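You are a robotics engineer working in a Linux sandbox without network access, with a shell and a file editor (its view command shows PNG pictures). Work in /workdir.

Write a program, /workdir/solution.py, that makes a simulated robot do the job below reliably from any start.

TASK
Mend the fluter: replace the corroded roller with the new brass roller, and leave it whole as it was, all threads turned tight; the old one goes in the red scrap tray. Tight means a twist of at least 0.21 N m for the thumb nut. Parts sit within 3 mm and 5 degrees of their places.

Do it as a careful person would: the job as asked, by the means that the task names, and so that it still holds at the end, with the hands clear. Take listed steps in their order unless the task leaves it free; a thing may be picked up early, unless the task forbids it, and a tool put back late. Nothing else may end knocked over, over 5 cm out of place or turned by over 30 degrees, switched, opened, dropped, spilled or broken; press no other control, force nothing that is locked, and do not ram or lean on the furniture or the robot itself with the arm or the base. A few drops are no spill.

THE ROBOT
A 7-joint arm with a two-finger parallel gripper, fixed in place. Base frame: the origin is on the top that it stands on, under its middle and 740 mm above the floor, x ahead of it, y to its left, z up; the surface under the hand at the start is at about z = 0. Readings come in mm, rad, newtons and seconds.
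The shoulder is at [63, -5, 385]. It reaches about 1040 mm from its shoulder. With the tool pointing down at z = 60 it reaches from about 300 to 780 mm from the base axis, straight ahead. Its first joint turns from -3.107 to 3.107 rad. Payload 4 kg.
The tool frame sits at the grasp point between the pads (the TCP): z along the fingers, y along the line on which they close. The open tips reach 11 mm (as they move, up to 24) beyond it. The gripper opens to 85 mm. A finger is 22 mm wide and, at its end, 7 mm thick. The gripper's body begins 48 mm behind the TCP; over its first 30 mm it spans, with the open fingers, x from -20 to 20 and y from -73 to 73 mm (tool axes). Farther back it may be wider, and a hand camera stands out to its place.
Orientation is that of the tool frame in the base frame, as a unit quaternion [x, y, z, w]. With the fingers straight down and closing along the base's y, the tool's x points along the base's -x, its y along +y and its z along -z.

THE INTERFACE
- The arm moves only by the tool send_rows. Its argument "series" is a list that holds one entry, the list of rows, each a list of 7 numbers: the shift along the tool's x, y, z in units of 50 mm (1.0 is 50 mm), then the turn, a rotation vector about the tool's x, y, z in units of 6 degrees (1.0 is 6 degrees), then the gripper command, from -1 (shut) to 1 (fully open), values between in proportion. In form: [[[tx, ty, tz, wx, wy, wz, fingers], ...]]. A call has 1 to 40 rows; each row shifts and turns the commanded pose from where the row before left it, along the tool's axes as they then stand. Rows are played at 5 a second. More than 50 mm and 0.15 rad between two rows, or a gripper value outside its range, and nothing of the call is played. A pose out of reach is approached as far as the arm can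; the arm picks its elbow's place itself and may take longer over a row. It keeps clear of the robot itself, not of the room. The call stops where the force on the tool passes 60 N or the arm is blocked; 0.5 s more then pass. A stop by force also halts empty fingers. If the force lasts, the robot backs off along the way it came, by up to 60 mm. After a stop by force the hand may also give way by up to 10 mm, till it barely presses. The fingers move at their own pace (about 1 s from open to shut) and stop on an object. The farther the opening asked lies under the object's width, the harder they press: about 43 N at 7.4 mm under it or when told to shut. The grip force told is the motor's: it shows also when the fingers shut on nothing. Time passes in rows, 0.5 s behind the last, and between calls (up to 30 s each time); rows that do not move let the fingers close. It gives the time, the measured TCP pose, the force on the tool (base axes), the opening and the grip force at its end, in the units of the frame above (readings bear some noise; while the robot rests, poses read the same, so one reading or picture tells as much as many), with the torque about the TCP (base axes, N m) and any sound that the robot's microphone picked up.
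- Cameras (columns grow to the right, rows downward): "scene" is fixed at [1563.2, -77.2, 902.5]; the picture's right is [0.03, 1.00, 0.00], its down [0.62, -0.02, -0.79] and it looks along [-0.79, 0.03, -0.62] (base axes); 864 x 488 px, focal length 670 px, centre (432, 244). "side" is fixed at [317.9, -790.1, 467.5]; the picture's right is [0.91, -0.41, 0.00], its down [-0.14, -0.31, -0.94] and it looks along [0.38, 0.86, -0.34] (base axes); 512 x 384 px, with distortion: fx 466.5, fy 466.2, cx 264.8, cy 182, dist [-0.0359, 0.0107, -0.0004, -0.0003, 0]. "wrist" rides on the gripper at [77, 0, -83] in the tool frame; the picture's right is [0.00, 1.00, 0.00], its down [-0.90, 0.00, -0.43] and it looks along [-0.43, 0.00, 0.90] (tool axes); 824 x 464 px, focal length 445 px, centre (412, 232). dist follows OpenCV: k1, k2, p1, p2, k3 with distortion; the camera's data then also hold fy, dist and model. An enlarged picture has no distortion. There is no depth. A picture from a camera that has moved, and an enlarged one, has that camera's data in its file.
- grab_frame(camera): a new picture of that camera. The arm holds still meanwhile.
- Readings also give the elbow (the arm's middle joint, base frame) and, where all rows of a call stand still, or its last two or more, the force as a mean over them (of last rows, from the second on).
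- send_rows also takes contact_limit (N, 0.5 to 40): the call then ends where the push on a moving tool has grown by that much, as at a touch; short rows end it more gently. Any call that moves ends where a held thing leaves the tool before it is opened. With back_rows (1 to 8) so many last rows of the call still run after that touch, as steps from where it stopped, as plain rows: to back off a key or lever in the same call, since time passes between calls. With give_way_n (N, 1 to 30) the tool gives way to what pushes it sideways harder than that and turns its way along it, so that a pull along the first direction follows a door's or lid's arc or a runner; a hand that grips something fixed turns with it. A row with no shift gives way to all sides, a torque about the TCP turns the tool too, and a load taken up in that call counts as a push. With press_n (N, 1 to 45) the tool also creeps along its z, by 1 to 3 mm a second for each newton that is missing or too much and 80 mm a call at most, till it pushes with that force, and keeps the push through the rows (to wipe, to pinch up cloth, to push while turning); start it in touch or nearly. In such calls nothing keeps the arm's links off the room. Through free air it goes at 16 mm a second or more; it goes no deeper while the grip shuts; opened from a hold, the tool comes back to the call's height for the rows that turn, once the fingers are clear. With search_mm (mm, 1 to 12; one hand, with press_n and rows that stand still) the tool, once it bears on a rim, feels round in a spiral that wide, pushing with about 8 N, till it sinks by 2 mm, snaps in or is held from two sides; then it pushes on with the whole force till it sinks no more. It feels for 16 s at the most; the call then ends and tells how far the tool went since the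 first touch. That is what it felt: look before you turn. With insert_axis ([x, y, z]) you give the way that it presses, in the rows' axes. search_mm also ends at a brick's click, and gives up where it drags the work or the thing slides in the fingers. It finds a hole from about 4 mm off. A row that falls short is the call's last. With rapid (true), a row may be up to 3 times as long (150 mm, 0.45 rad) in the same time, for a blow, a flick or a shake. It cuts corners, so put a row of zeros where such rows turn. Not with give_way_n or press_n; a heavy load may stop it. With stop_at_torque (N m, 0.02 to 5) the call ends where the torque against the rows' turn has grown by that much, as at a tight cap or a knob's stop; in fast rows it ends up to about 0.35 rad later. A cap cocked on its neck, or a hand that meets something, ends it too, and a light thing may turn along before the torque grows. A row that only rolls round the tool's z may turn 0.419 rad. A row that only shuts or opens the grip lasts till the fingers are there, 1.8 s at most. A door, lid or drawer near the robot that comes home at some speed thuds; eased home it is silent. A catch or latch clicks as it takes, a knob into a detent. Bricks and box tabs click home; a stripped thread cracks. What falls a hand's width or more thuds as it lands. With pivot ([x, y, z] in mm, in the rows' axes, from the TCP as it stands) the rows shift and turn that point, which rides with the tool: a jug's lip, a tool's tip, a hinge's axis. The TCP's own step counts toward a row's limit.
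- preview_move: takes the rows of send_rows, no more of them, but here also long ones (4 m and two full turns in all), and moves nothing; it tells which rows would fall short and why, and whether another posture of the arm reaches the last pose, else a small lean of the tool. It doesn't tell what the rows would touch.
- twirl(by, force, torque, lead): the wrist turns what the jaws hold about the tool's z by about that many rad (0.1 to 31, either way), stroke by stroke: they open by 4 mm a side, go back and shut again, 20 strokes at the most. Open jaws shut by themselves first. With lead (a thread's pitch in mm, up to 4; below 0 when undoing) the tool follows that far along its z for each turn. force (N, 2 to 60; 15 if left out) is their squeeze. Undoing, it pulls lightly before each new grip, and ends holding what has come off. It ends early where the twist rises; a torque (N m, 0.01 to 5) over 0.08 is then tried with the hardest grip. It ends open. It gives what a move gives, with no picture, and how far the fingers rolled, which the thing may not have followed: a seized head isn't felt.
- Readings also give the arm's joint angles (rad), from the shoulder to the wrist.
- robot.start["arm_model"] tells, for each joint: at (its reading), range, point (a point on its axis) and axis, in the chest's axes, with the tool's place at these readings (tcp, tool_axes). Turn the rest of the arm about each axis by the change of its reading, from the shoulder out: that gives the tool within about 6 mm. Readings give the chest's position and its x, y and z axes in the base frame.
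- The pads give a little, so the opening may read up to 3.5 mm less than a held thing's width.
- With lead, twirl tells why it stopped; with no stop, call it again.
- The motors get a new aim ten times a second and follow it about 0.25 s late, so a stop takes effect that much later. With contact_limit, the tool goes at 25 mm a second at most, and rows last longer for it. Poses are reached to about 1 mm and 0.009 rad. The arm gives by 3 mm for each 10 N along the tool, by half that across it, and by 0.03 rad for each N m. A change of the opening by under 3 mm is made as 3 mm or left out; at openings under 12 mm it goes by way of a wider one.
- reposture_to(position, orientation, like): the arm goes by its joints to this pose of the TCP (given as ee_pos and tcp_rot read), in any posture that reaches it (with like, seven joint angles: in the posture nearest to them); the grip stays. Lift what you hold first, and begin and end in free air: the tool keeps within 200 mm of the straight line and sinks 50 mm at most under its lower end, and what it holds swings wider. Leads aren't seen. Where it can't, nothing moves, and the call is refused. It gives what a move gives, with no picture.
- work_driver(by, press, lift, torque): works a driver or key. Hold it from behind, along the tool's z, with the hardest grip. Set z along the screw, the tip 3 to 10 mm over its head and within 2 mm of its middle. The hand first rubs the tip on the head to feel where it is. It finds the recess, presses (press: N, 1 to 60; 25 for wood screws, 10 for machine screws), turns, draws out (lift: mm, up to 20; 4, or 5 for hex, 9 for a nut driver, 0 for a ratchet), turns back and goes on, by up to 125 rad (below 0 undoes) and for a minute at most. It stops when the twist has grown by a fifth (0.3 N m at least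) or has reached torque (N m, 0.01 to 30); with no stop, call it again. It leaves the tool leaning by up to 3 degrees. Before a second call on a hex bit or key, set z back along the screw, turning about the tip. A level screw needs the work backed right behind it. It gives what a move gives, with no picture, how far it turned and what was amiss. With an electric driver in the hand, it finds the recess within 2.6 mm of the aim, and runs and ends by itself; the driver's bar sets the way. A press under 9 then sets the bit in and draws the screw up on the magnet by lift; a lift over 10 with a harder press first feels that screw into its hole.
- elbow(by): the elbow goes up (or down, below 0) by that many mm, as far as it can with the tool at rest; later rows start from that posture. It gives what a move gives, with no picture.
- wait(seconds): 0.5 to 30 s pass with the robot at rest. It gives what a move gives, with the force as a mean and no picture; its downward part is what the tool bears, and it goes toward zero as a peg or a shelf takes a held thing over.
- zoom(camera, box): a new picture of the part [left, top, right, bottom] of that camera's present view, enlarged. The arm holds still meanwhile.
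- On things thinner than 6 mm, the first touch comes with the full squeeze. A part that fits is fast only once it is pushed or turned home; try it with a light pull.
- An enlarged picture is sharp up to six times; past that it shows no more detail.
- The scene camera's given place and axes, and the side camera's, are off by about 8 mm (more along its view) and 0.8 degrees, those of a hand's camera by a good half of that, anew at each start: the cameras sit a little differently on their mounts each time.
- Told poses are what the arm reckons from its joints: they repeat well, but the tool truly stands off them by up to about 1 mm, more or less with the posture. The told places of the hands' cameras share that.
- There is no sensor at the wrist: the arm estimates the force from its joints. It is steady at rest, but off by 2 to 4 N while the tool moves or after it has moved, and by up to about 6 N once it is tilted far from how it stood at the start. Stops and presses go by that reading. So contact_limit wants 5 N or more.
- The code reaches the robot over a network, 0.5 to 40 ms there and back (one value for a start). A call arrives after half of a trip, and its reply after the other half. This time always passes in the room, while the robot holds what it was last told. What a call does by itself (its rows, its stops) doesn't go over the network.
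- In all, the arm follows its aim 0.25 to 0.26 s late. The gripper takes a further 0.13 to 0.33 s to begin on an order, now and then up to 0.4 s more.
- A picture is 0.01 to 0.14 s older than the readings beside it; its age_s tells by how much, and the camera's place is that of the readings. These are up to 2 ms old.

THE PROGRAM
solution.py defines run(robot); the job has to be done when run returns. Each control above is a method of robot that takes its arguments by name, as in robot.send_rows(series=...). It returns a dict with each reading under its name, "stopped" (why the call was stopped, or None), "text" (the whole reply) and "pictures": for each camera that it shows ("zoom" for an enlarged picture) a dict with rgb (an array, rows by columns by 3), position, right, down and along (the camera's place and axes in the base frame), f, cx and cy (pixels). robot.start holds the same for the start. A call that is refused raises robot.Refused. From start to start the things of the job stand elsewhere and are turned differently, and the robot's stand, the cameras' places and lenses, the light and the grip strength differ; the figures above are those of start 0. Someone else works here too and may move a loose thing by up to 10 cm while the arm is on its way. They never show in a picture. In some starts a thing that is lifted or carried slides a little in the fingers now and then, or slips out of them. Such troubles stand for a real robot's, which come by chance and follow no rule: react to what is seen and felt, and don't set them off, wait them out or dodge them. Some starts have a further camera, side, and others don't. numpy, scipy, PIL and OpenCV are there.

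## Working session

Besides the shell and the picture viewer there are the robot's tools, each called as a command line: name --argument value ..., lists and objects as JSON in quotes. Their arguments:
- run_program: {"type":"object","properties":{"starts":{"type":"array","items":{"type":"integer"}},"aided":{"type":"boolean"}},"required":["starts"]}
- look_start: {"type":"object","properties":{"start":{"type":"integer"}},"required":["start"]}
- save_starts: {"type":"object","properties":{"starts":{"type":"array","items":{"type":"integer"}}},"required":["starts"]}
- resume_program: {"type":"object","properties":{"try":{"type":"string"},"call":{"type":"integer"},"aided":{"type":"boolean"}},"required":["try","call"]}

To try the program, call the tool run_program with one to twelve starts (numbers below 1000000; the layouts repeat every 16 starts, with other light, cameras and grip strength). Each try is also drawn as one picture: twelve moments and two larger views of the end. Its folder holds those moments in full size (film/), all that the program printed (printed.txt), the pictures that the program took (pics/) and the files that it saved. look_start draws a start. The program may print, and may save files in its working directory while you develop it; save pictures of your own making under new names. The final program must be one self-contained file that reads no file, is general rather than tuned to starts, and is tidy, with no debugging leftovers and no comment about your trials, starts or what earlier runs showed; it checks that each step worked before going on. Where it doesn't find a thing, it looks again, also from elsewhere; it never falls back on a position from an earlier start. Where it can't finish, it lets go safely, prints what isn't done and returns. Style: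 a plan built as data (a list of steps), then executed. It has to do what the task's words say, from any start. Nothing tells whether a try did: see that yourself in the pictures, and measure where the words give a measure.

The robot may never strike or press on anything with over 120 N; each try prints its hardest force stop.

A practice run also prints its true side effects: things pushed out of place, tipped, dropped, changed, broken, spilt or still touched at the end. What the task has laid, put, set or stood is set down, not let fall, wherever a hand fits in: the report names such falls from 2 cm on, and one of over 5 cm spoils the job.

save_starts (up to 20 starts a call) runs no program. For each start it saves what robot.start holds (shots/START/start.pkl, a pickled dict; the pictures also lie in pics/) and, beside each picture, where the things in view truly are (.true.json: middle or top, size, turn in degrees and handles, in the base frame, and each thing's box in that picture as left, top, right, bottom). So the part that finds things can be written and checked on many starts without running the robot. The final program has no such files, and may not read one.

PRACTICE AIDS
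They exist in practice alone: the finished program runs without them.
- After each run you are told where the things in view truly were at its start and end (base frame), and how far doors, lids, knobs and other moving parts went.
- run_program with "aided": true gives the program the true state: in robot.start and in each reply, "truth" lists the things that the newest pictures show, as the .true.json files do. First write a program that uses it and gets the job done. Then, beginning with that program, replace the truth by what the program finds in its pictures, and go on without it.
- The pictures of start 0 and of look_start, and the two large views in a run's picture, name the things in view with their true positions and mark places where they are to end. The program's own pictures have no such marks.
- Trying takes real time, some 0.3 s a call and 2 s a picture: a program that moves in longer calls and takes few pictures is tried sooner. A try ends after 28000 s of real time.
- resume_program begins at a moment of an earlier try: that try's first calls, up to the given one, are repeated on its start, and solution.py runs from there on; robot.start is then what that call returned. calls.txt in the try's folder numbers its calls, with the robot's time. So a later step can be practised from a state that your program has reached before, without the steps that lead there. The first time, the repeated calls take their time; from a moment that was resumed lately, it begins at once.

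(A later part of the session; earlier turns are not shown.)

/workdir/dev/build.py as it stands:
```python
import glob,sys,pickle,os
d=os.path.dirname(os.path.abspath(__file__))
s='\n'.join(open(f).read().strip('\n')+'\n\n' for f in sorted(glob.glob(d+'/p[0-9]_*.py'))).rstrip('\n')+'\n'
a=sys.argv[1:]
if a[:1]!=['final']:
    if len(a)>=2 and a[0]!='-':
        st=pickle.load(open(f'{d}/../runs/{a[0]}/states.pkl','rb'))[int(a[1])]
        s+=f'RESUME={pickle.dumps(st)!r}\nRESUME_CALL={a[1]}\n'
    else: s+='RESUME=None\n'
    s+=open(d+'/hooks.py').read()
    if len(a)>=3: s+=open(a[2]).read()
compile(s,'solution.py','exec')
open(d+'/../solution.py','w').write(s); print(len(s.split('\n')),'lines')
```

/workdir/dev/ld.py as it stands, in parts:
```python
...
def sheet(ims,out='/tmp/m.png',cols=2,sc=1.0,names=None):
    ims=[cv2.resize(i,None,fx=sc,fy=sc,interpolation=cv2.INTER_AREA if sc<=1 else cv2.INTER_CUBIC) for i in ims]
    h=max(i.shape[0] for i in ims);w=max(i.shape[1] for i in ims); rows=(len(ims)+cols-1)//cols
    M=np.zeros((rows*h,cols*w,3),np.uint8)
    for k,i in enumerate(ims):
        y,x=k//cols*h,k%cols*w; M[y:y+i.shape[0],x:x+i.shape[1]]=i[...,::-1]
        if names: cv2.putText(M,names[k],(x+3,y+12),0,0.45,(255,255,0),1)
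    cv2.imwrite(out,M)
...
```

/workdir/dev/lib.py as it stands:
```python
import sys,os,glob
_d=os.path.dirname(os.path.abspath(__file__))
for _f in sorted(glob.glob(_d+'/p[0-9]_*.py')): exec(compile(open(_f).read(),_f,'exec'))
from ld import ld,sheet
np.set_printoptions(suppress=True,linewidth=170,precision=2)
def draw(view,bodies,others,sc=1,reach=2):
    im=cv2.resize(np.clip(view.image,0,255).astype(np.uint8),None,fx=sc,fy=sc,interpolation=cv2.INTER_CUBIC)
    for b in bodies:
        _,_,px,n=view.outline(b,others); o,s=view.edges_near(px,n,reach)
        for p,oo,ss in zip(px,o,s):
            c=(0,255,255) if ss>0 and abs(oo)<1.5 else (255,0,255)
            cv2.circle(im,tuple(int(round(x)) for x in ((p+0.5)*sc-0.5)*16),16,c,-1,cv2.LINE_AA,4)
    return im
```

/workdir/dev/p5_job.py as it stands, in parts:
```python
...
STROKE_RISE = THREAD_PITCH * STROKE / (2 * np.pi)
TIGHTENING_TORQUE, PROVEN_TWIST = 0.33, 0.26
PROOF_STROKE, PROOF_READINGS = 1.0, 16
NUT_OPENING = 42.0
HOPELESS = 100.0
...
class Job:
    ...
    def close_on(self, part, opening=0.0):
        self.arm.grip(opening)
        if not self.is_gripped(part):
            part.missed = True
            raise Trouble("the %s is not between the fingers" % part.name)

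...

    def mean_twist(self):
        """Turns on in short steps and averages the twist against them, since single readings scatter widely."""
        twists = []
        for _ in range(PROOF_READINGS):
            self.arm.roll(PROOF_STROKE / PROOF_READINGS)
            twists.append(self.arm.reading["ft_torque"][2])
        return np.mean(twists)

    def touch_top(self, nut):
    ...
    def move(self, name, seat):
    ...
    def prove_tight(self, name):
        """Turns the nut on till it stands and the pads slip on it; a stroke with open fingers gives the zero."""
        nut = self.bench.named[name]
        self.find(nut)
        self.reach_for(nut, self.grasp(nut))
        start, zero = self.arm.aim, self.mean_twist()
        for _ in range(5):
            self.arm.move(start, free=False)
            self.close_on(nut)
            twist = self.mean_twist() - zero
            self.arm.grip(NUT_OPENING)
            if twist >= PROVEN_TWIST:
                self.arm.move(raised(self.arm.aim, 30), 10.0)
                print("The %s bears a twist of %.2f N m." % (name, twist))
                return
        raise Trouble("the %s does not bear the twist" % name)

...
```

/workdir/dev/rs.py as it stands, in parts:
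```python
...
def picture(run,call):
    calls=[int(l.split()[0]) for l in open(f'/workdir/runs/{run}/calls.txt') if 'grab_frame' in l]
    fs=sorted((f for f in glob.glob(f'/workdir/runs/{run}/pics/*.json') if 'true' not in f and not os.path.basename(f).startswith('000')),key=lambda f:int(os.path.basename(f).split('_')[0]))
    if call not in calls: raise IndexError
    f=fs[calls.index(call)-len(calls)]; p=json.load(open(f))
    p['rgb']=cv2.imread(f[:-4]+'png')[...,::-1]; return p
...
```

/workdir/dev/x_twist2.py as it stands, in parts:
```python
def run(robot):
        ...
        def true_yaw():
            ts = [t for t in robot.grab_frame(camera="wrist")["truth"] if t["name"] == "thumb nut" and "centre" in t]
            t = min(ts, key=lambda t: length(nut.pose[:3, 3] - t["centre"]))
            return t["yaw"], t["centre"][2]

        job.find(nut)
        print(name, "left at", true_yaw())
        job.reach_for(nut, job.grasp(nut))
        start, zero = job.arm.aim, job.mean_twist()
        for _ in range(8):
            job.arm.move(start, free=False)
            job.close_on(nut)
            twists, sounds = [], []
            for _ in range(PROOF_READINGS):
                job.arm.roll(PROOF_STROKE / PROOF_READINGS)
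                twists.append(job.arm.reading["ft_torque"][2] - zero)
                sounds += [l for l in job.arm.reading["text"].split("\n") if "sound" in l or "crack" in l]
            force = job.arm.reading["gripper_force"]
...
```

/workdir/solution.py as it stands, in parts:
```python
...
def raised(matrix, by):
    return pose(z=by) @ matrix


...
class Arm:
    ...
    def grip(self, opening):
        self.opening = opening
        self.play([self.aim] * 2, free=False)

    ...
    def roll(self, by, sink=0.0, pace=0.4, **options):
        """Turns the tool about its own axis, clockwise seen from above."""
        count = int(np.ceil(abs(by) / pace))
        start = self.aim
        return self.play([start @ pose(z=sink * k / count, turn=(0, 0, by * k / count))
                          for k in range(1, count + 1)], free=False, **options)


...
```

```bash
cd /workdir; python3 - <<'E'
import sys; sys.path.insert(0,'/tmp')
f='dev/p5_job.py'
s=open(f).read()
def sub(a,b):
    global s
    assert s.count(a)==1,(a,s.count(a))
    s=s.replace(a,b)
sub('''TIGHTENING_TORQUE, PROVEN_TWIST = 0.33, 0.26
PROOF_STROKE, PROOF_READINGS = 1.0, 16
''','''TIGHTENING_TORQUE, PROVEN_TWIST = 0.33, 0.25
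PROOF_STROKE, PROOF_READINGS, PROOFS_IN_A_ROW = 1.0, 16, 3
''')
sub('''    def mean_twist(self):
        """Turns on in short steps and averages the twist against them, since single readings scatter widely."""
        twists = []
        for _ in range(PROOF_READINGS):
            self.arm.roll(PROOF_STROKE / PROOF_READINGS)
            twists.append(self.arm.reading["ft_torque"][2])
        return np.mean(twists)
''','''    def proof_stroke(self):
        """Turns on in short steps. Returns the twist against each of them, since single readings scatter widely."""
        twists = []
        for _ in range(PROOF_READINGS):
            self.arm.roll(PROOF_STROKE / PROOF_READINGS)
            twists.append(self.arm.reading["ft_torque"][2])
        return twists
''')
sub('''        start, zero = self.arm.aim, self.mean_twist()
        for _ in range(5):
            self.arm.move(start, free=False)
            self.close_on(nut)
            twist = self.mean_twist() - zero
            self.arm.grip(NUT_OPENING)
            if twist >= PROVEN_TWIST:
                self.arm.move(raised(self.arm.aim, 30), 10.0)
                print("The %s bears a twist of %.2f N m." % (name, twist))
                return
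''','''        start, zero, borne = self.arm.aim, np.mean(self.proof_stroke()), []
        for _ in range(10):
            self.arm.move(start, free=False)
            self.close_on(nut)
            twist = np.quantile(self.proof_stroke(), 0.75) - zero
            self.arm.grip(NUT_OPENING)
            borne = borne + [twist] if twist >= PROVEN_TWIST else []
            if len(borne) == PROOFS_IN_A_ROW:
                self.arm.move(raised(self.arm.aim, 30), 10.0)
                print("The %s bears a twist of %.2f N m." % (name, min(borne)))
                return
''')
open(f,'w').write(s)
E
sed -i 's/start, zero = job.arm.aim, job.mean_twist()/start, zero = job.arm.aim, np.mean(job.proof_stroke())/; s/for _ in range(8):/for _ in range(2):/' dev/x_twist2.py
python3 dev/build.py final; python3 -m pyflakes solution.py 2>/dev/null; awk 'length>120' solution.py | head; sed -n '/def prove_tight/,/def confirm/p' solution.py
```

```text
1823 lines
    def prove_tight(self, name):
        """Turns the nut on till it stands and the pads slip on it; a stroke with open fingers gives the zero."""
        nut = self.bench.named[name]
        self.find(nut)
        self.reach_for(nut, self.grasp(nut))
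        start, zero, borne = self.arm.aim, np.mean(self.proof_stroke()), []
        for _ in range(10):
            self.arm.move(start, free=False)
            self.close_on(nut)
            twist = np.quantile(self.proof_stroke(), 0.75) - zero
            self.arm.grip(NUT_OPENING)
            borne = borne + [twist] if twist >= PROVEN_TWIST else []
            if len(borne) == PROOFS_IN_A_ROW:
                self.arm.move(raised(self.arm.aim, 30), 10.0)
                print("The %s bears a twist of %.2f N m." % (name, min(borne)))
                return
        raise Trouble("the %s does not bear the twist" % name)

    def confirm(self, name, seat):
```

run_program --starts '[60,61,62,63,64,65,66,67,68,71,73,74]'

```text
start 60: the program ran to its end; ended at 1264 s after 655 calls; force stops 0; side effects: none; picture: runs/043_start60/film.png
truly, at the start (base frame, mm): new brass roller middle [722.0, 49.0, 33.0], turned 45.0 degrees; top roller middle [565.0, -99.0, 72.0], turned 45.0 degrees; green yoke middle [559.0, -106.0, 88.0], turned 45.0 degrees; thumb nut middle [508.0, -133.0, 106.0], turned 45.0 degrees; thumb nut middle [610.0, -79.0, 106.0], turned 45.0 degrees; corroded roller middle [558.0, -106.0, 46.0], turned 45.0 degrees; red scrap tray top [792.0, -21.0, 13.0], turned 45.0 degrees; fluter leaflet middle [344.0, 122.0, 133.0], turned 42.0 degrees; fluter frame middle [559.0, -106.0, 60.0], turned 45.0 degrees
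truly, at the end (base frame, mm): new brass roller middle [560.0, -106.0, 46.0], turned 45.0 degrees; top roller middle [567.0, -99.0, 72.0], turned 45.0 degrees; green yoke middle [561.0, -106.0, 88.0], turned 45.0 degrees; thumb nut middle [508.0, -132.0, 106.0], turned 5.0 degrees; thumb nut middle [610.0, -79.0, 106.0], turned 2.0 degrees; corroded roller middle [789.0, -19.0, 26.0], turned 45.0 degrees; red scrap tray top [793.0, -21.0, 13.0], turned 45.0 degrees; fluter frame middle [559.0, -106.0, 60.0], turned 45.0 degrees; fluter work board middle [570.0, -117.0, 20.0], turned 45.0 degrees; red scrap tray middle [793.0, -21.0, 22.0], turned 45.0 degrees
The knob-side nut bears a twist of 0.40 N m.
The far nut bears a twist of 0.35 N m.
The fluter is mended, and the corroded roller lies in the scrap tray.

start 61: the program ran to its end; ended at 976 s after 551 calls; force stops 0; side effects: none; picture: runs/043_start61/film.png
truly, at the start (base frame, mm): new brass roller middle [476.0, 545.0, 33.0], turned 90.0 degrees; top roller middle [469.0, 329.0, 72.0], turned 90.0 degrees; green yoke middle [470.0, 320.0, 88.0], turned 90.0 degrees; thumb nut middle [453.0, 265.0, 106.0], turned 90.0 degrees; thumb nut middle [487.0, 375.0, 106.0], turned 90.0 degrees; corroded roller middle [470.0, 320.0, 46.0], turned 90.0 degrees; red scrap tray top [575.0, 545.0, 13.0], turned 90.0 degrees; fluter leaflet middle [200.0, 287.0, 133.0], turned 92.0 degrees
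truly, at the end (base frame, mm): new brass roller middle [471.0, 321.0, 46.0], turned 90.0 degrees; top roller middle [471.0, 331.0, 72.0], turned 90.0 degrees; green yoke middle [470.0, 320.0, 88.0], turned 90.0 degrees; thumb nut middle [453.0, 265.0, 106.0], turned 46.0 degrees; thumb nut middle [487.0, 375.0, 106.0], turned 48.0 degrees; corroded roller middle [577.0, 535.0, 26.0], turned 90.0 degrees; red scrap tray top [575.0, 545.0, 13.0], turned 90.0 degrees; fluter frame middle [470.0, 320.0, 60.0], turned 90.0 degrees; fluter work board middle [485.0, 320.0, 20.0], turned 90.0 degrees; red scrap tray middle [575.0, 545.0, 22.0], turned 90.0 degrees; fluter leaflet middle [200.0, 287.0, 133.0], turned 92.0 degrees
The knob-side nut bears a twist of 0.36 N m.
The far nut bears a twist of 0.36 N m.
The fluter is mended, and the corroded roller lies in the scrap tray.

start 62: the program ran to its end; ended at 989 s after 551 calls; force stops 0; side effects: none; picture: runs/043_start62/film.png
truly, at the start (base frame, mm): new brass roller middle [722.0, 49.0, 33.0], turned 45.0 degrees; top roller middle [565.0, -99.0, 72.0], turned 45.0 degrees; green yoke middle [559.0, -106.0, 88.0], turned 45.0 degrees; thumb nut middle [508.0, -133.0, 106.0], turned 45.0 degrees; thumb nut middle [610.0, -79.0, 106.0], turned 45.0 degrees; corroded roller middle [558.0, -106.0, 46.0], turned 45.0 degrees; red scrap tray top [798.0, -5.0, 13.0], turned 48.0 degrees; fluter frame middle [559.0, -106.0, 60.0], turned 45.0 degrees; fluter work board middle [569.0, -117.0, 20.0], turned 45.0 degrees; fluter leaflet middle [359.0, 70.0, 133.0], turned 45.0 degrees
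truly, at the end (base frame, mm): new brass roller middle [557.0, -107.0, 46.0], turned 45.0 degrees; top roller middle [566.0, -98.0, 72.0], turned 45.0 degrees; green yoke middle [560.0, -106.0, 88.0], turned 45.0 degrees; thumb nut middle [508.0, -133.0, 106.0], turned 6.0 degrees; thumb nut middle [610.0, -79.0, 106.0], turned 16.0 degrees; corroded roller middle [800.0, -9.0, 26.0], turned 47.0 degrees; red scrap tray top [798.0, -5.0, 13.0], turned 48.0 degrees; fluter frame middle [559.0, -106.0, 60.0], turned 45.0 degrees; fluter work board middle [569.0, -117.0, 20.0], turned 45.0 degrees; red scrap tray middle [798.0, -5.0, 22.0], turned 48.0 degrees; fluter leaflet middle [359.0, 70.0, 133.0], turned 45.0 degrees
The knob-side nut bears a twist of 0.38 N m.
The far nut bears a twist of 0.36 N m.
The fluter is mended, and the corroded roller lies in the scrap tray.

start 63: the program ran to its end; ended at 983 s after 532 calls; force stops 0; side effects: none; picture: runs/043_start63/film.png
truly, at the start (base frame, mm): new brass roller middle [476.0, 545.0, 33.0], turned 90.0 degrees; top roller middle [469.0, 330.0, 72.0], turned 90.0 degrees; green yoke middle [470.0, 320.0, 88.0], turned 90.0 degrees; thumb nut middle [453.0, 265.0, 106.0], turned 90.0 degrees; thumb nut middle [487.0, 375.0, 106.0], turned 90.0 degrees; corroded roller middle [469.0, 320.0, 46.0], turned 90.0 degrees; red scrap tray top [575.0, 545.0, 13.0], turned 90.0 degrees; fluter frame middle [470.0, 320.0, 60.0], turned 90.0 degrees; fluter leaflet middle [203.0, 278.0, 133.0], turned 88.0 degrees; fluter work board middle [485.0, 320.0, 20.0], turned 90.0 degrees; red scrap tray middle [575.0, 545.0, 22.0], turned 90.0 degrees
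truly, at the end (base frame, mm): new brass roller middle [470.0, 321.0, 46.0], turned 90.0 degrees; top roller middle [471.0, 330.0, 72.0], turned 90.0 degrees; green yoke middle [471.0, 320.0, 88.0], turned 90.0 degrees; thumb nut middle [453.0, 265.0, 106.0], turned -30.0 degrees; thumb nut middle [487.0, 375.0, 106.0], turned 50.0 degrees; corroded roller middle [578.0, 536.0, 26.0], turned 91.0 degrees; red scrap tray top [575.0, 545.0, 13.0], turned 90.0 degrees; fluter frame middle [470.0, 320.0, 60.0], turned 90.0 degrees; fluter work board middle [485.0, 320.0, 20.0], turned 90.0 degrees; red scrap tray middle [575.0, 545.0, 22.0], turned 90.0 degrees; fluter leaflet middle [203.0, 278.0, 133.0], turned 88.0 degrees
The knob-side nut bears a twist of 0.47 N m.
The far nut bears a twist of 0.34 N m.
The fluter is mended, and the corroded roller lies in the scrap tray.

start 64: the program ran to its end; ended at 992 s after 549 calls; force stops 0; side effects: none; picture: runs/043_start64/film.png
truly, at the start (base frame, mm): new brass roller middle [722.0, 49.0, 33.0], turned 45.0 degrees; top roller middle [565.0, -99.0, 72.0], turned 45.0 degrees; green yoke middle [559.0, -106.0, 88.0], turned 45.0 degrees; thumb nut middle [508.0, -133.0, 106.0], turned 45.0 degrees; thumb nut middle [610.0, -79.0, 106.0], turned 45.0 degrees; corroded roller middle [558.0, -106.0, 46.0], turned 45.0 degrees; red scrap tray top [792.0, -21.0, 13.0], turned 45.0 degrees; fluter frame middle [559.0, -106.0, 60.0], turned 45.0 degrees; fluter work board middle [569.0, -117.0, 20.0], turned 45.0 degrees; fluter leaflet middle [353.0, 88.0, 133.0], turned 40.0 degrees
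truly, at the end (base frame, mm): new brass roller middle [560.0, -105.0, 46.0], turned 45.0 degrees; top roller middle [567.0, -99.0, 72.0], turned 45.0 degrees; green yoke middle [559.0, -106.0, 88.0], turned 44.0 degrees; thumb nut middle [508.0, -132.0, 106.0], turned -65.0 degrees; thumb nut middle [610.0, -79.0, 106.0], turned -148.0 degrees; corroded roller middle [794.0, -22.0, 26.0], turned 46.0 degrees; red scrap tray top [792.0, -21.0, 13.0], turned 45.0 degrees; fluter frame middle [559.0, -105.0, 60.0], turned 45.0 degrees; fluter work board middle [569.0, -116.0, 20.0], turned 45.0 degrees; red scrap tray middle [792.0, -21.0, 22.0], turned 45.0 degrees; fluter leaflet middle [353.0, 88.0, 133.0], turned 40.0 degrees
The knob-side nut bears a twist of 0.31 N m.
The far nut bears a twist of 0.37 N m.
The fluter is mended, and the corroded roller lies in the scrap tray.

start 65: the program ran to its end; ended at 1020 s after 534 calls; force stops 0; side effects: none; picture: runs/043_start65/film.png
truly, at the start (base frame, mm): new brass roller middle [476.0, 545.0, 33.0], turned 90.0 degrees; top roller middle [469.0, 330.0, 72.0], turned 90.0 degrees; green yoke middle [470.0, 320.0, 88.0], turned 90.0 degrees; thumb nut middle [453.0, 265.0, 106.0], turned 90.0 degrees; thumb nut middle [487.0, 375.0, 106.0], turned 90.0 degrees; corroded roller middle [469.0, 320.0, 46.0], turned 90.0 degrees; red scrap tray top [575.0, 545.0, 13.0], turned 90.0 degrees; fluter leaflet middle [185.0, 332.0, 133.0], turned 95.0 degrees; fluter frame middle [470.0, 320.0, 60.0], turned 90.0 degrees; fluter work board middle [485.0, 320.0, 20.0], turned 90.0 degrees; red scrap tray middle [575.0, 545.0, 22.0], turned 90.0 degrees
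truly, at the end (base frame, mm): new brass roller middle [469.0, 321.0, 46.0], turned 90.0 degrees; top roller middle [470.0, 331.0, 72.0], turned 90.0 degrees; green yoke middle [470.0, 320.0, 88.0], turned 90.0 degrees; thumb nut middle [452.0, 265.0, 106.0], turned -35.0 degrees; thumb nut middle [487.0, 375.0, 106.0], turned -25.0 degrees; corroded roller middle [577.0, 536.0, 26.0], turned 90.0 degrees; red scrap tray top [575.0, 545.0, 13.0], turned 90.0 degrees; fluter frame middle [469.0, 320.0, 60.0], turned 90.0 degrees; fluter work board middle [485.0, 320.0, 20.0], turned 90.0 degrees; red scrap tray middle [575.0, 545.0, 22.0], turned 90.0 degrees; fluter leaflet middle [185.0, 332.0, 133.0], turned 95.0 degrees
The knob-side nut bears a twist of 0.39 N m.
The far nut bears a twist of 0.44 N m.
The fluter is mended, and the corroded roller lies in the scrap tray.

start 66: the program ran to its end; ended at 962 s after 533 calls; force stops 0; side effects: none; picture: runs/043_start66/film.png
truly, at the start (base frame, mm): new brass roller middle [476.0, 545.0, 33.0], turned 90.0 degrees; top roller middle [469.0, 329.0, 72.0], turned 90.0 degrees; green yoke middle [470.0, 320.0, 88.0], turned 90.0 degrees; thumb nut middle [453.0, 265.0, 106.0], turned 90.0 degrees; thumb nut middle [487.0, 375.0, 106.0], turned 90.0 degrees; corroded roller middle [470.0, 320.0, 46.0], turned 90.0 degrees; red scrap tray top [575.0, 545.0, 13.0], turned 90.0 degrees; fluter frame middle [470.0, 320.0, 60.0], turned 90.0 degrees; fluter work board middle [485.0, 320.0, 20.0], turned 90.0 degrees; fluter leaflet middle [212.0, 329.0, 133.0], turned 91.0 degrees; red scrap tray middle [575.0, 545.0, 22.0], turned 90.0 degrees
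truly, at the end (base frame, mm): new brass roller middle [470.0, 320.0, 46.0], turned 90.0 degrees; top roller middle [470.0, 330.0, 72.0], turned 89.0 degrees; green yoke middle [469.0, 320.0, 88.0], turned 90.0 degrees; thumb nut middle [453.0, 265.0, 106.0], turned 36.0 degrees; thumb nut middle [487.0, 375.0, 106.0], turned 48.0 degrees; corroded roller middle [577.0, 534.0, 26.0], turned 90.0 degrees; red scrap tray top [575.0, 545.0, 13.0], turned 90.0 degrees; fluter frame middle [470.0, 320.0, 60.0], turned 90.0 degrees; fluter work board middle [485.0, 320.0, 20.0], turned 90.0 degrees; red scrap tray middle [575.0, 545.0, 22.0], turned 90.0 degrees; fluter leaflet middle [212.0, 329.0, 133.0], turned 91.0 degrees
The knob-side nut bears a twist of 0.42 N m.
The far nut bears a twist of 0.32 N m.
The fluter is mended, and the corroded roller lies in the scrap tray.

start 67: the program ran to its end; ended at 1141 s after 639 calls; force stops 0; side effects: none; picture: runs/043_start67/film.png
truly, at the start (base frame, mm): new brass roller middle [375.0, 156.0, 33.0], turned 135.0 degrees; top roller middle [523.0, -1.0, 72.0], turned 135.0 degrees; green yoke middle [530.0, -7.0, 88.0], turned 135.0 degrees; thumb nut middle [557.0, -58.0, 106.0], turned 135.0 degrees; thumb nut middle [503.0, 44.0, 106.0], turned 135.0 degrees; corroded roller middle [530.0, -7.0, 46.0], turned 135.0 degrees; red scrap tray top [487.0, 200.0, 13.0], turned 131.0 degrees; fluter frame middle [530.0, -7.0, 60.0], turned 135.0 degrees; fluter work board middle [541.0, 4.0, 20.0], turned 135.0 degrees; fluter leaflet middle [360.0, -240.0, 133.0], turned 142.0 degrees; red scrap tray middle [487.0, 200.0, 22.0], turned 131.0 degrees
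truly, at the end (base frame, mm): new brass roller middle [530.0, -8.0, 46.0], turned 135.0 degrees; top roller middle [523.0, 1.0, 72.0], turned 135.0 degrees; green yoke middle [530.0, -6.0, 88.0], turned 135.0 degrees; thumb nut middle [557.0, -58.0, 106.0], turned -24.0 degrees; thumb nut middle [504.0, 44.0, 106.0], turned 93.0 degrees; corroded roller middle [488.0, 199.0, 26.0], turned 131.0 degrees; red scrap tray top [487.0, 200.0, 13.0], turned 131.0 degrees; fluter frame middle [530.0, -7.0, 60.0], turned 135.0 degrees; fluter work board middle [541.0, 4.0, 20.0], turned 135.0 degrees; red scrap tray middle [487.0, 200.0, 22.0], turned 131.0 degrees
The knob-side nut bears a twist of 0.45 N m.
The far nut bears a twist of 0.41 N m.
The fluter is mended, and the corroded roller lies in the scrap tray.

start 68: the program ran to its end; ended at 1015 s after 567 calls; force stops 0; side effects: none; picture: runs/043_start68/film.png
truly, at the start (base frame, mm): new brass roller middle [476.0, 545.0, 33.0], turned 90.0 degrees; top roller middle [469.0, 329.0, 72.0], turned 90.0 degrees; green yoke middle [470.0, 320.0, 88.0], turned 90.0 degrees; thumb nut middle [453.0, 265.0, 106.0], turned 90.0 degrees; thumb nut middle [487.0, 375.0, 106.0], turned 90.0 degrees; corroded roller middle [470.0, 320.0, 46.0], turned 90.0 degrees; red scrap tray top [583.0, 410.0, 13.0], turned 89.0 degrees; fluter leaflet middle [197.0, 302.0, 133.0], turned 94.0 degrees; fluter frame middle [470.0, 320.0, 60.0], turned 90.0 degrees; fluter work board middle [485.0, 320.0, 20.0], turned 90.0 degrees; red scrap tray middle [583.0, 410.0, 22.0], turned 89.0 degrees
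truly, at the end (base frame, mm): new brass roller middle [470.0, 320.0, 46.0], turned 90.0 degrees; top roller middle [471.0, 330.0, 72.0], turned 90.0 degrees; green yoke middle [470.0, 319.0, 88.0], turned 90.0 degrees; thumb nut middle [453.0, 264.0, 106.0], turned 118.0 degrees; thumb nut middle [487.0, 374.0, 106.0], turned 49.0 degrees; corroded roller middle [584.0, 409.0, 26.0], turned 90.0 degrees; red scrap tray top [583.0, 409.0, 13.0], turned 89.0 degrees; fluter frame middle [470.0, 319.0, 60.0], turned 90.0 degrees; red scrap tray middle [583.0, 409.0, 22.0], turned 89.0 degrees; fluter work board middle [485.0, 319.0, 20.0], turned 90.0 degrees; fluter leaflet middle [197.0, 302.0, 133.0], turned 94.0 degrees
The knob-side nut bears a twist of 0.39 N m.
The far nut bears a twist of 0.35 N m.
The fluter is mended, and the corroded roller lies in the scrap tray.

start 71: the program ran to its end; ended at 1163 s after 624 calls; force stops 0; side effects: none; picture: runs/043_start71/film.png
truly, at the start (base frame, mm): new brass roller middle [722.0, 49.0, 33.0], turned 45.0 degrees; top roller middle [565.0, -99.0, 72.0], turned 45.0 degrees; green yoke middle [559.0, -106.0, 88.0], turned 45.0 degrees; thumb nut middle [508.0, -133.0, 106.0], turned 45.0 degrees; thumb nut middle [610.0, -79.0, 106.0], turned 45.0 degrees; corroded roller middle [558.0, -106.0, 46.0], turned 45.0 degrees; red scrap tray top [792.0, -21.0, 13.0], turned 45.0 degrees; fluter leaflet middle [359.0, 70.0, 133.0], turned 43.0 degrees; fluter frame middle [559.0, -106.0, 60.0], turned 45.0 degrees; fluter work board middle [569.0, -117.0, 20.0], turned 45.0 degrees
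truly, at the end (base frame, mm): new brass roller middle [559.0, -106.0, 46.0], turned 45.0 degrees; top roller middle [567.0, -98.0, 72.0], turned 45.0 degrees; green yoke middle [559.0, -107.0, 88.0], turned 44.0 degrees; thumb nut middle [508.0, -133.0, 106.0], turned 5.0 degrees; thumb nut middle [610.0, -80.0, 106.0], turned 125.0 degrees; corroded roller middle [792.0, -23.0, 26.0], turned 45.0 degrees; red scrap tray top [792.0, -21.0, 13.0], turned 45.0 degrees; fluter frame middle [559.0, -106.0, 60.0], turned 45.0 degrees; fluter work board middle [569.0, -117.0, 20.0], turned 45.0 degrees; red scrap tray middle [792.0, -21.0, 22.0], turned 45.0 degrees; fluter leaflet middle [359.0, 70.0, 133.0], turned 43.0 degrees
The knob-side nut bears a twist of 0.37 N m.
The far nut bears a twist of 0.39 N m.
The fluter is mended, and the corroded roller lies in the scrap tray.

start 73: the program ran to its end; ended at 1011 s after 557 calls; force stops 0; side effects: none; picture: runs/043_start73/film.png
truly, at the start (base frame, mm): new brass roller middle [375.0, 227.0, 33.0], turned 135.0 degrees; top roller middle [523.0, 70.0, 72.0], turned 135.0 degrees; green yoke middle [530.0, 64.0, 88.0], turned 135.0 degrees; thumb nut middle [557.0, 13.0, 106.0], turned 135.0 degrees; thumb nut middle [503.0, 115.0, 106.0], turned 135.0 degrees; corroded roller middle [530.0, 63.0, 46.0], turned 135.0 degrees; red scrap tray top [432.0, 305.0, 13.0], turned -54.0 degrees; red scrap tray middle [432.0, 305.0, 22.0], turned -54.0 degrees
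truly, at the end (base frame, mm): new brass roller middle [531.0, 62.0, 46.0], turned 135.0 degrees; top roller middle [523.0, 72.0, 72.0], turned 135.0 degrees; green yoke middle [530.0, 65.0, 88.0], turned 135.0 degrees; thumb nut middle [557.0, 13.0, 106.0], turned 102.0 degrees; thumb nut middle [503.0, 115.0, 106.0], turned 109.0 degrees; corroded roller middle [434.0, 305.0, 26.0], turned 124.0 degrees; red scrap tray top [432.0, 305.0, 13.0], turned -54.0 degrees; fluter frame middle [530.0, 64.0, 60.0], turned 135.0 degrees; fluter work board middle [541.0, 74.0, 20.0], turned 135.0 degrees; red scrap tray middle [432.0, 305.0, 22.0], turned -54.0 degrees
The knob-side nut bears a twist of 0.39 N m.
The far nut bears a twist of 0.40 N m.
The fluter is mended, and the corroded roller lies in the scrap tray.

start 74: the program ran to its end; ended at 1033 s after 525 calls; force stops 0; side effects: none; picture: runs/043_start74/film.png
truly, at the start (base frame, mm): new brass roller middle [446.0, 156.0, 33.0], turned 135.0 degrees; top roller middle [594.0, -1.0, 72.0], turned 135.0 degrees; green yoke middle [601.0, -7.0, 88.0], turned 135.0 degrees; thumb nut middle [628.0, -58.0, 106.0], turned 135.0 degrees; thumb nut middle [574.0, 44.0, 106.0], turned 135.0 degrees; corroded roller middle [601.0, -7.0, 46.0], turned 135.0 degrees; red scrap tray top [522.0, 210.0, 13.0], turned 121.0 degrees; fluter leaflet middle [479.0, -261.0, 133.0], turned 137.0 degrees; fluter frame middle [601.0, -7.0, 60.0], turned 135.0 degrees
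truly, at the end (base frame, mm): new brass roller middle [603.0, -8.0, 46.0], turned 135.0 degrees; top roller middle [594.0, 1.0, 72.0], turned 135.0 degrees; green yoke middle [601.0, -5.0, 88.0], turned 135.0 degrees; thumb nut middle [628.0, -58.0, 106.0], turned 95.0 degrees; thumb nut middle [575.0, 44.0, 106.0], turned 89.0 degrees; corroded roller middle [524.0, 209.0, 26.0], turned 121.0 degrees; red scrap tray top [522.0, 210.0, 13.0], turned 121.0 degrees; fluter frame middle [602.0, -7.0, 60.0], turned 135.0 degrees; fluter work board middle [612.0, 4.0, 20.0], turned 135.0 degrees; red scrap tray middle [522.0, 210.0, 22.0], turned 121.0 degrees; fluter leaflet middle [479.0, -261.0, 133.0], turned 137.0 degrees
The knob-side nut bears a twist of 0.30 N m.
The far nut bears a twist of 0.30 N m.
The fluter is mended, and the corroded roller lies in the scrap tray.
```

```bash
cd /workdir; cat /tmp/s1.py; for s in 60 61 62 63 64 65 66 67 68 71 73 74; do r=runs/043_start$s; echo $s frames $(grep -c grab_frame $r/calls.txt) twirls $(grep -c twirl $r/calls.txt) last $(tail -1 $r/calls.txt); done; ls runs/043_start60/film; cmp solution.py runs/043_start60/solution.py && cp solution.py dev/final_043.py
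```

```text
import sys; sys.path.insert(0,'/workdir/dev')
from rs import *
W={44:[115,118,122,130,133,137,250,263,266,270],49:[59,63,72,79,83],50:[134,147,150,154,163],56:[305,309,313,316,320],58:[113,122,155,164,169],59:[114,130,133,137,145,148,152,161,170,175]}
ims=[];names=[]
for s,cs in W.items():
    for c in cs:
        ims.append(np.ascontiguousarray(picture(f'033_start{s}',c)['rgb'])); names.append(f'{s}:{c}')
ims=[cv2.resize(i,(330,186),interpolation=cv2.INTER_AREA) for i in ims]
sheet(ims,'/tmp/m.png',cols=5,names=names)
60 frames 53 twirls 2 last 655 1263.8 s send_rows
61 frames 44 twirls 2 last 551 975.8 s send_rows
62 frames 44 twirls 2 last 551 988.6 s send_rows
63 frames 41 twirls 3 last 532 983.2 s send_rows
64 frames 41 twirls 2 last 549 991.9 s send_rows
65 frames 41 twirls 3 last 534 1020.2 s send_rows
66 frames 41 twirls 2 last 533 962.5 s send_rows
67 frames 56 twirls 2 last 639 1141.1 s send_rows
68 frames 44 twirls 2 last 567 1015.4 s send_rows
71 frames 55 twirls 2 last 624 1163.1 s send_rows
73 frames 47 twirls 2 last 557 1010.6 s send_rows
74 frames 45 twirls 4 last 525 1033.1 s send_rows
00_0s.png
01_35s.png
02_82s.png
03_120s.png
04_198s.png
05_273s.png
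06_420s.png
07_608s.png
08_755s.png
09_885s.png
10_1092s.png
11_1264s.png
```

View /workdir/runs/043_start64/film.png

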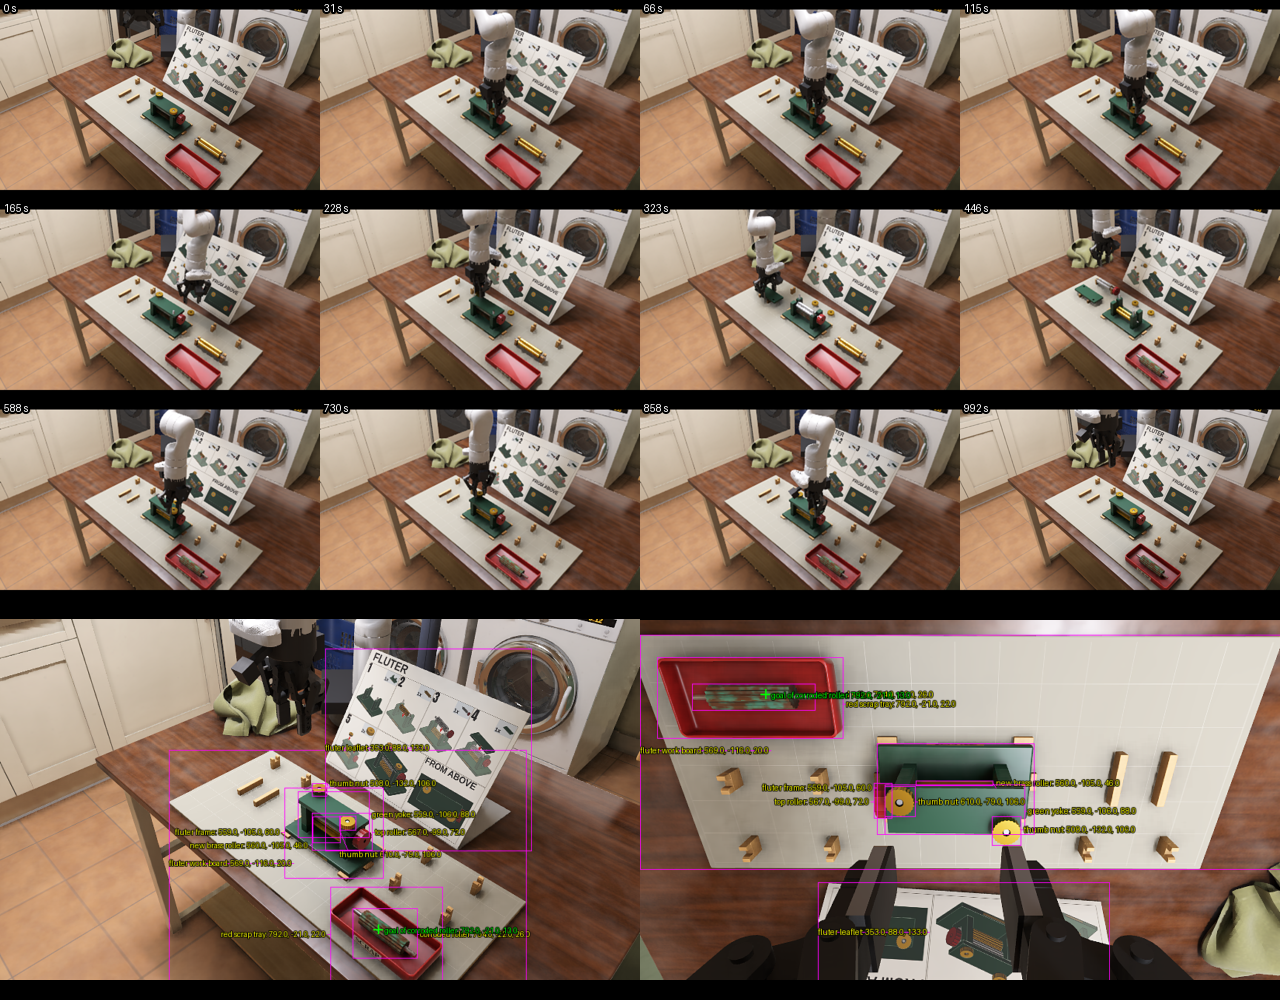

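```bash
cd /workdir; cat > /tmp/s2.py <<'E'
import sys; sys.path.insert(0,'/workdir/dev')
from rs import *
import re
run,out=sys.argv[1],sys.argv[2]
cs=[int(l.split()[0]) for l in open(f'/workdir/runs/{run}/calls.txt') if 'grab_frame' in l]
ims=[cv2.resize(np.ascontiguousarray(picture(run,c)['rgb']),(247,139),interpolation=cv2.INTER_AREA) for c in cs]
sheet(ims,out,cols=7,names=[str(c) for c in cs])
E
for s in 60 67 71 73; do python3 /tmp/s2.py 043_start$s /tmp/m$s.png; done; ls /tmp/m6*.png /tmp/m7*.png; cat runs/043_start60/calls.txt | sed -n 1,5p
```

```text
/tmp/m60.png
/tmp/m67.png
/tmp/m71.png
/tmp/m73.png
1 1.0 s send_rows
2 1.0 s grab_frame
3 8.6 s send_rows
4 9.3 s send_rows
5 9.4 s grab_frame
```

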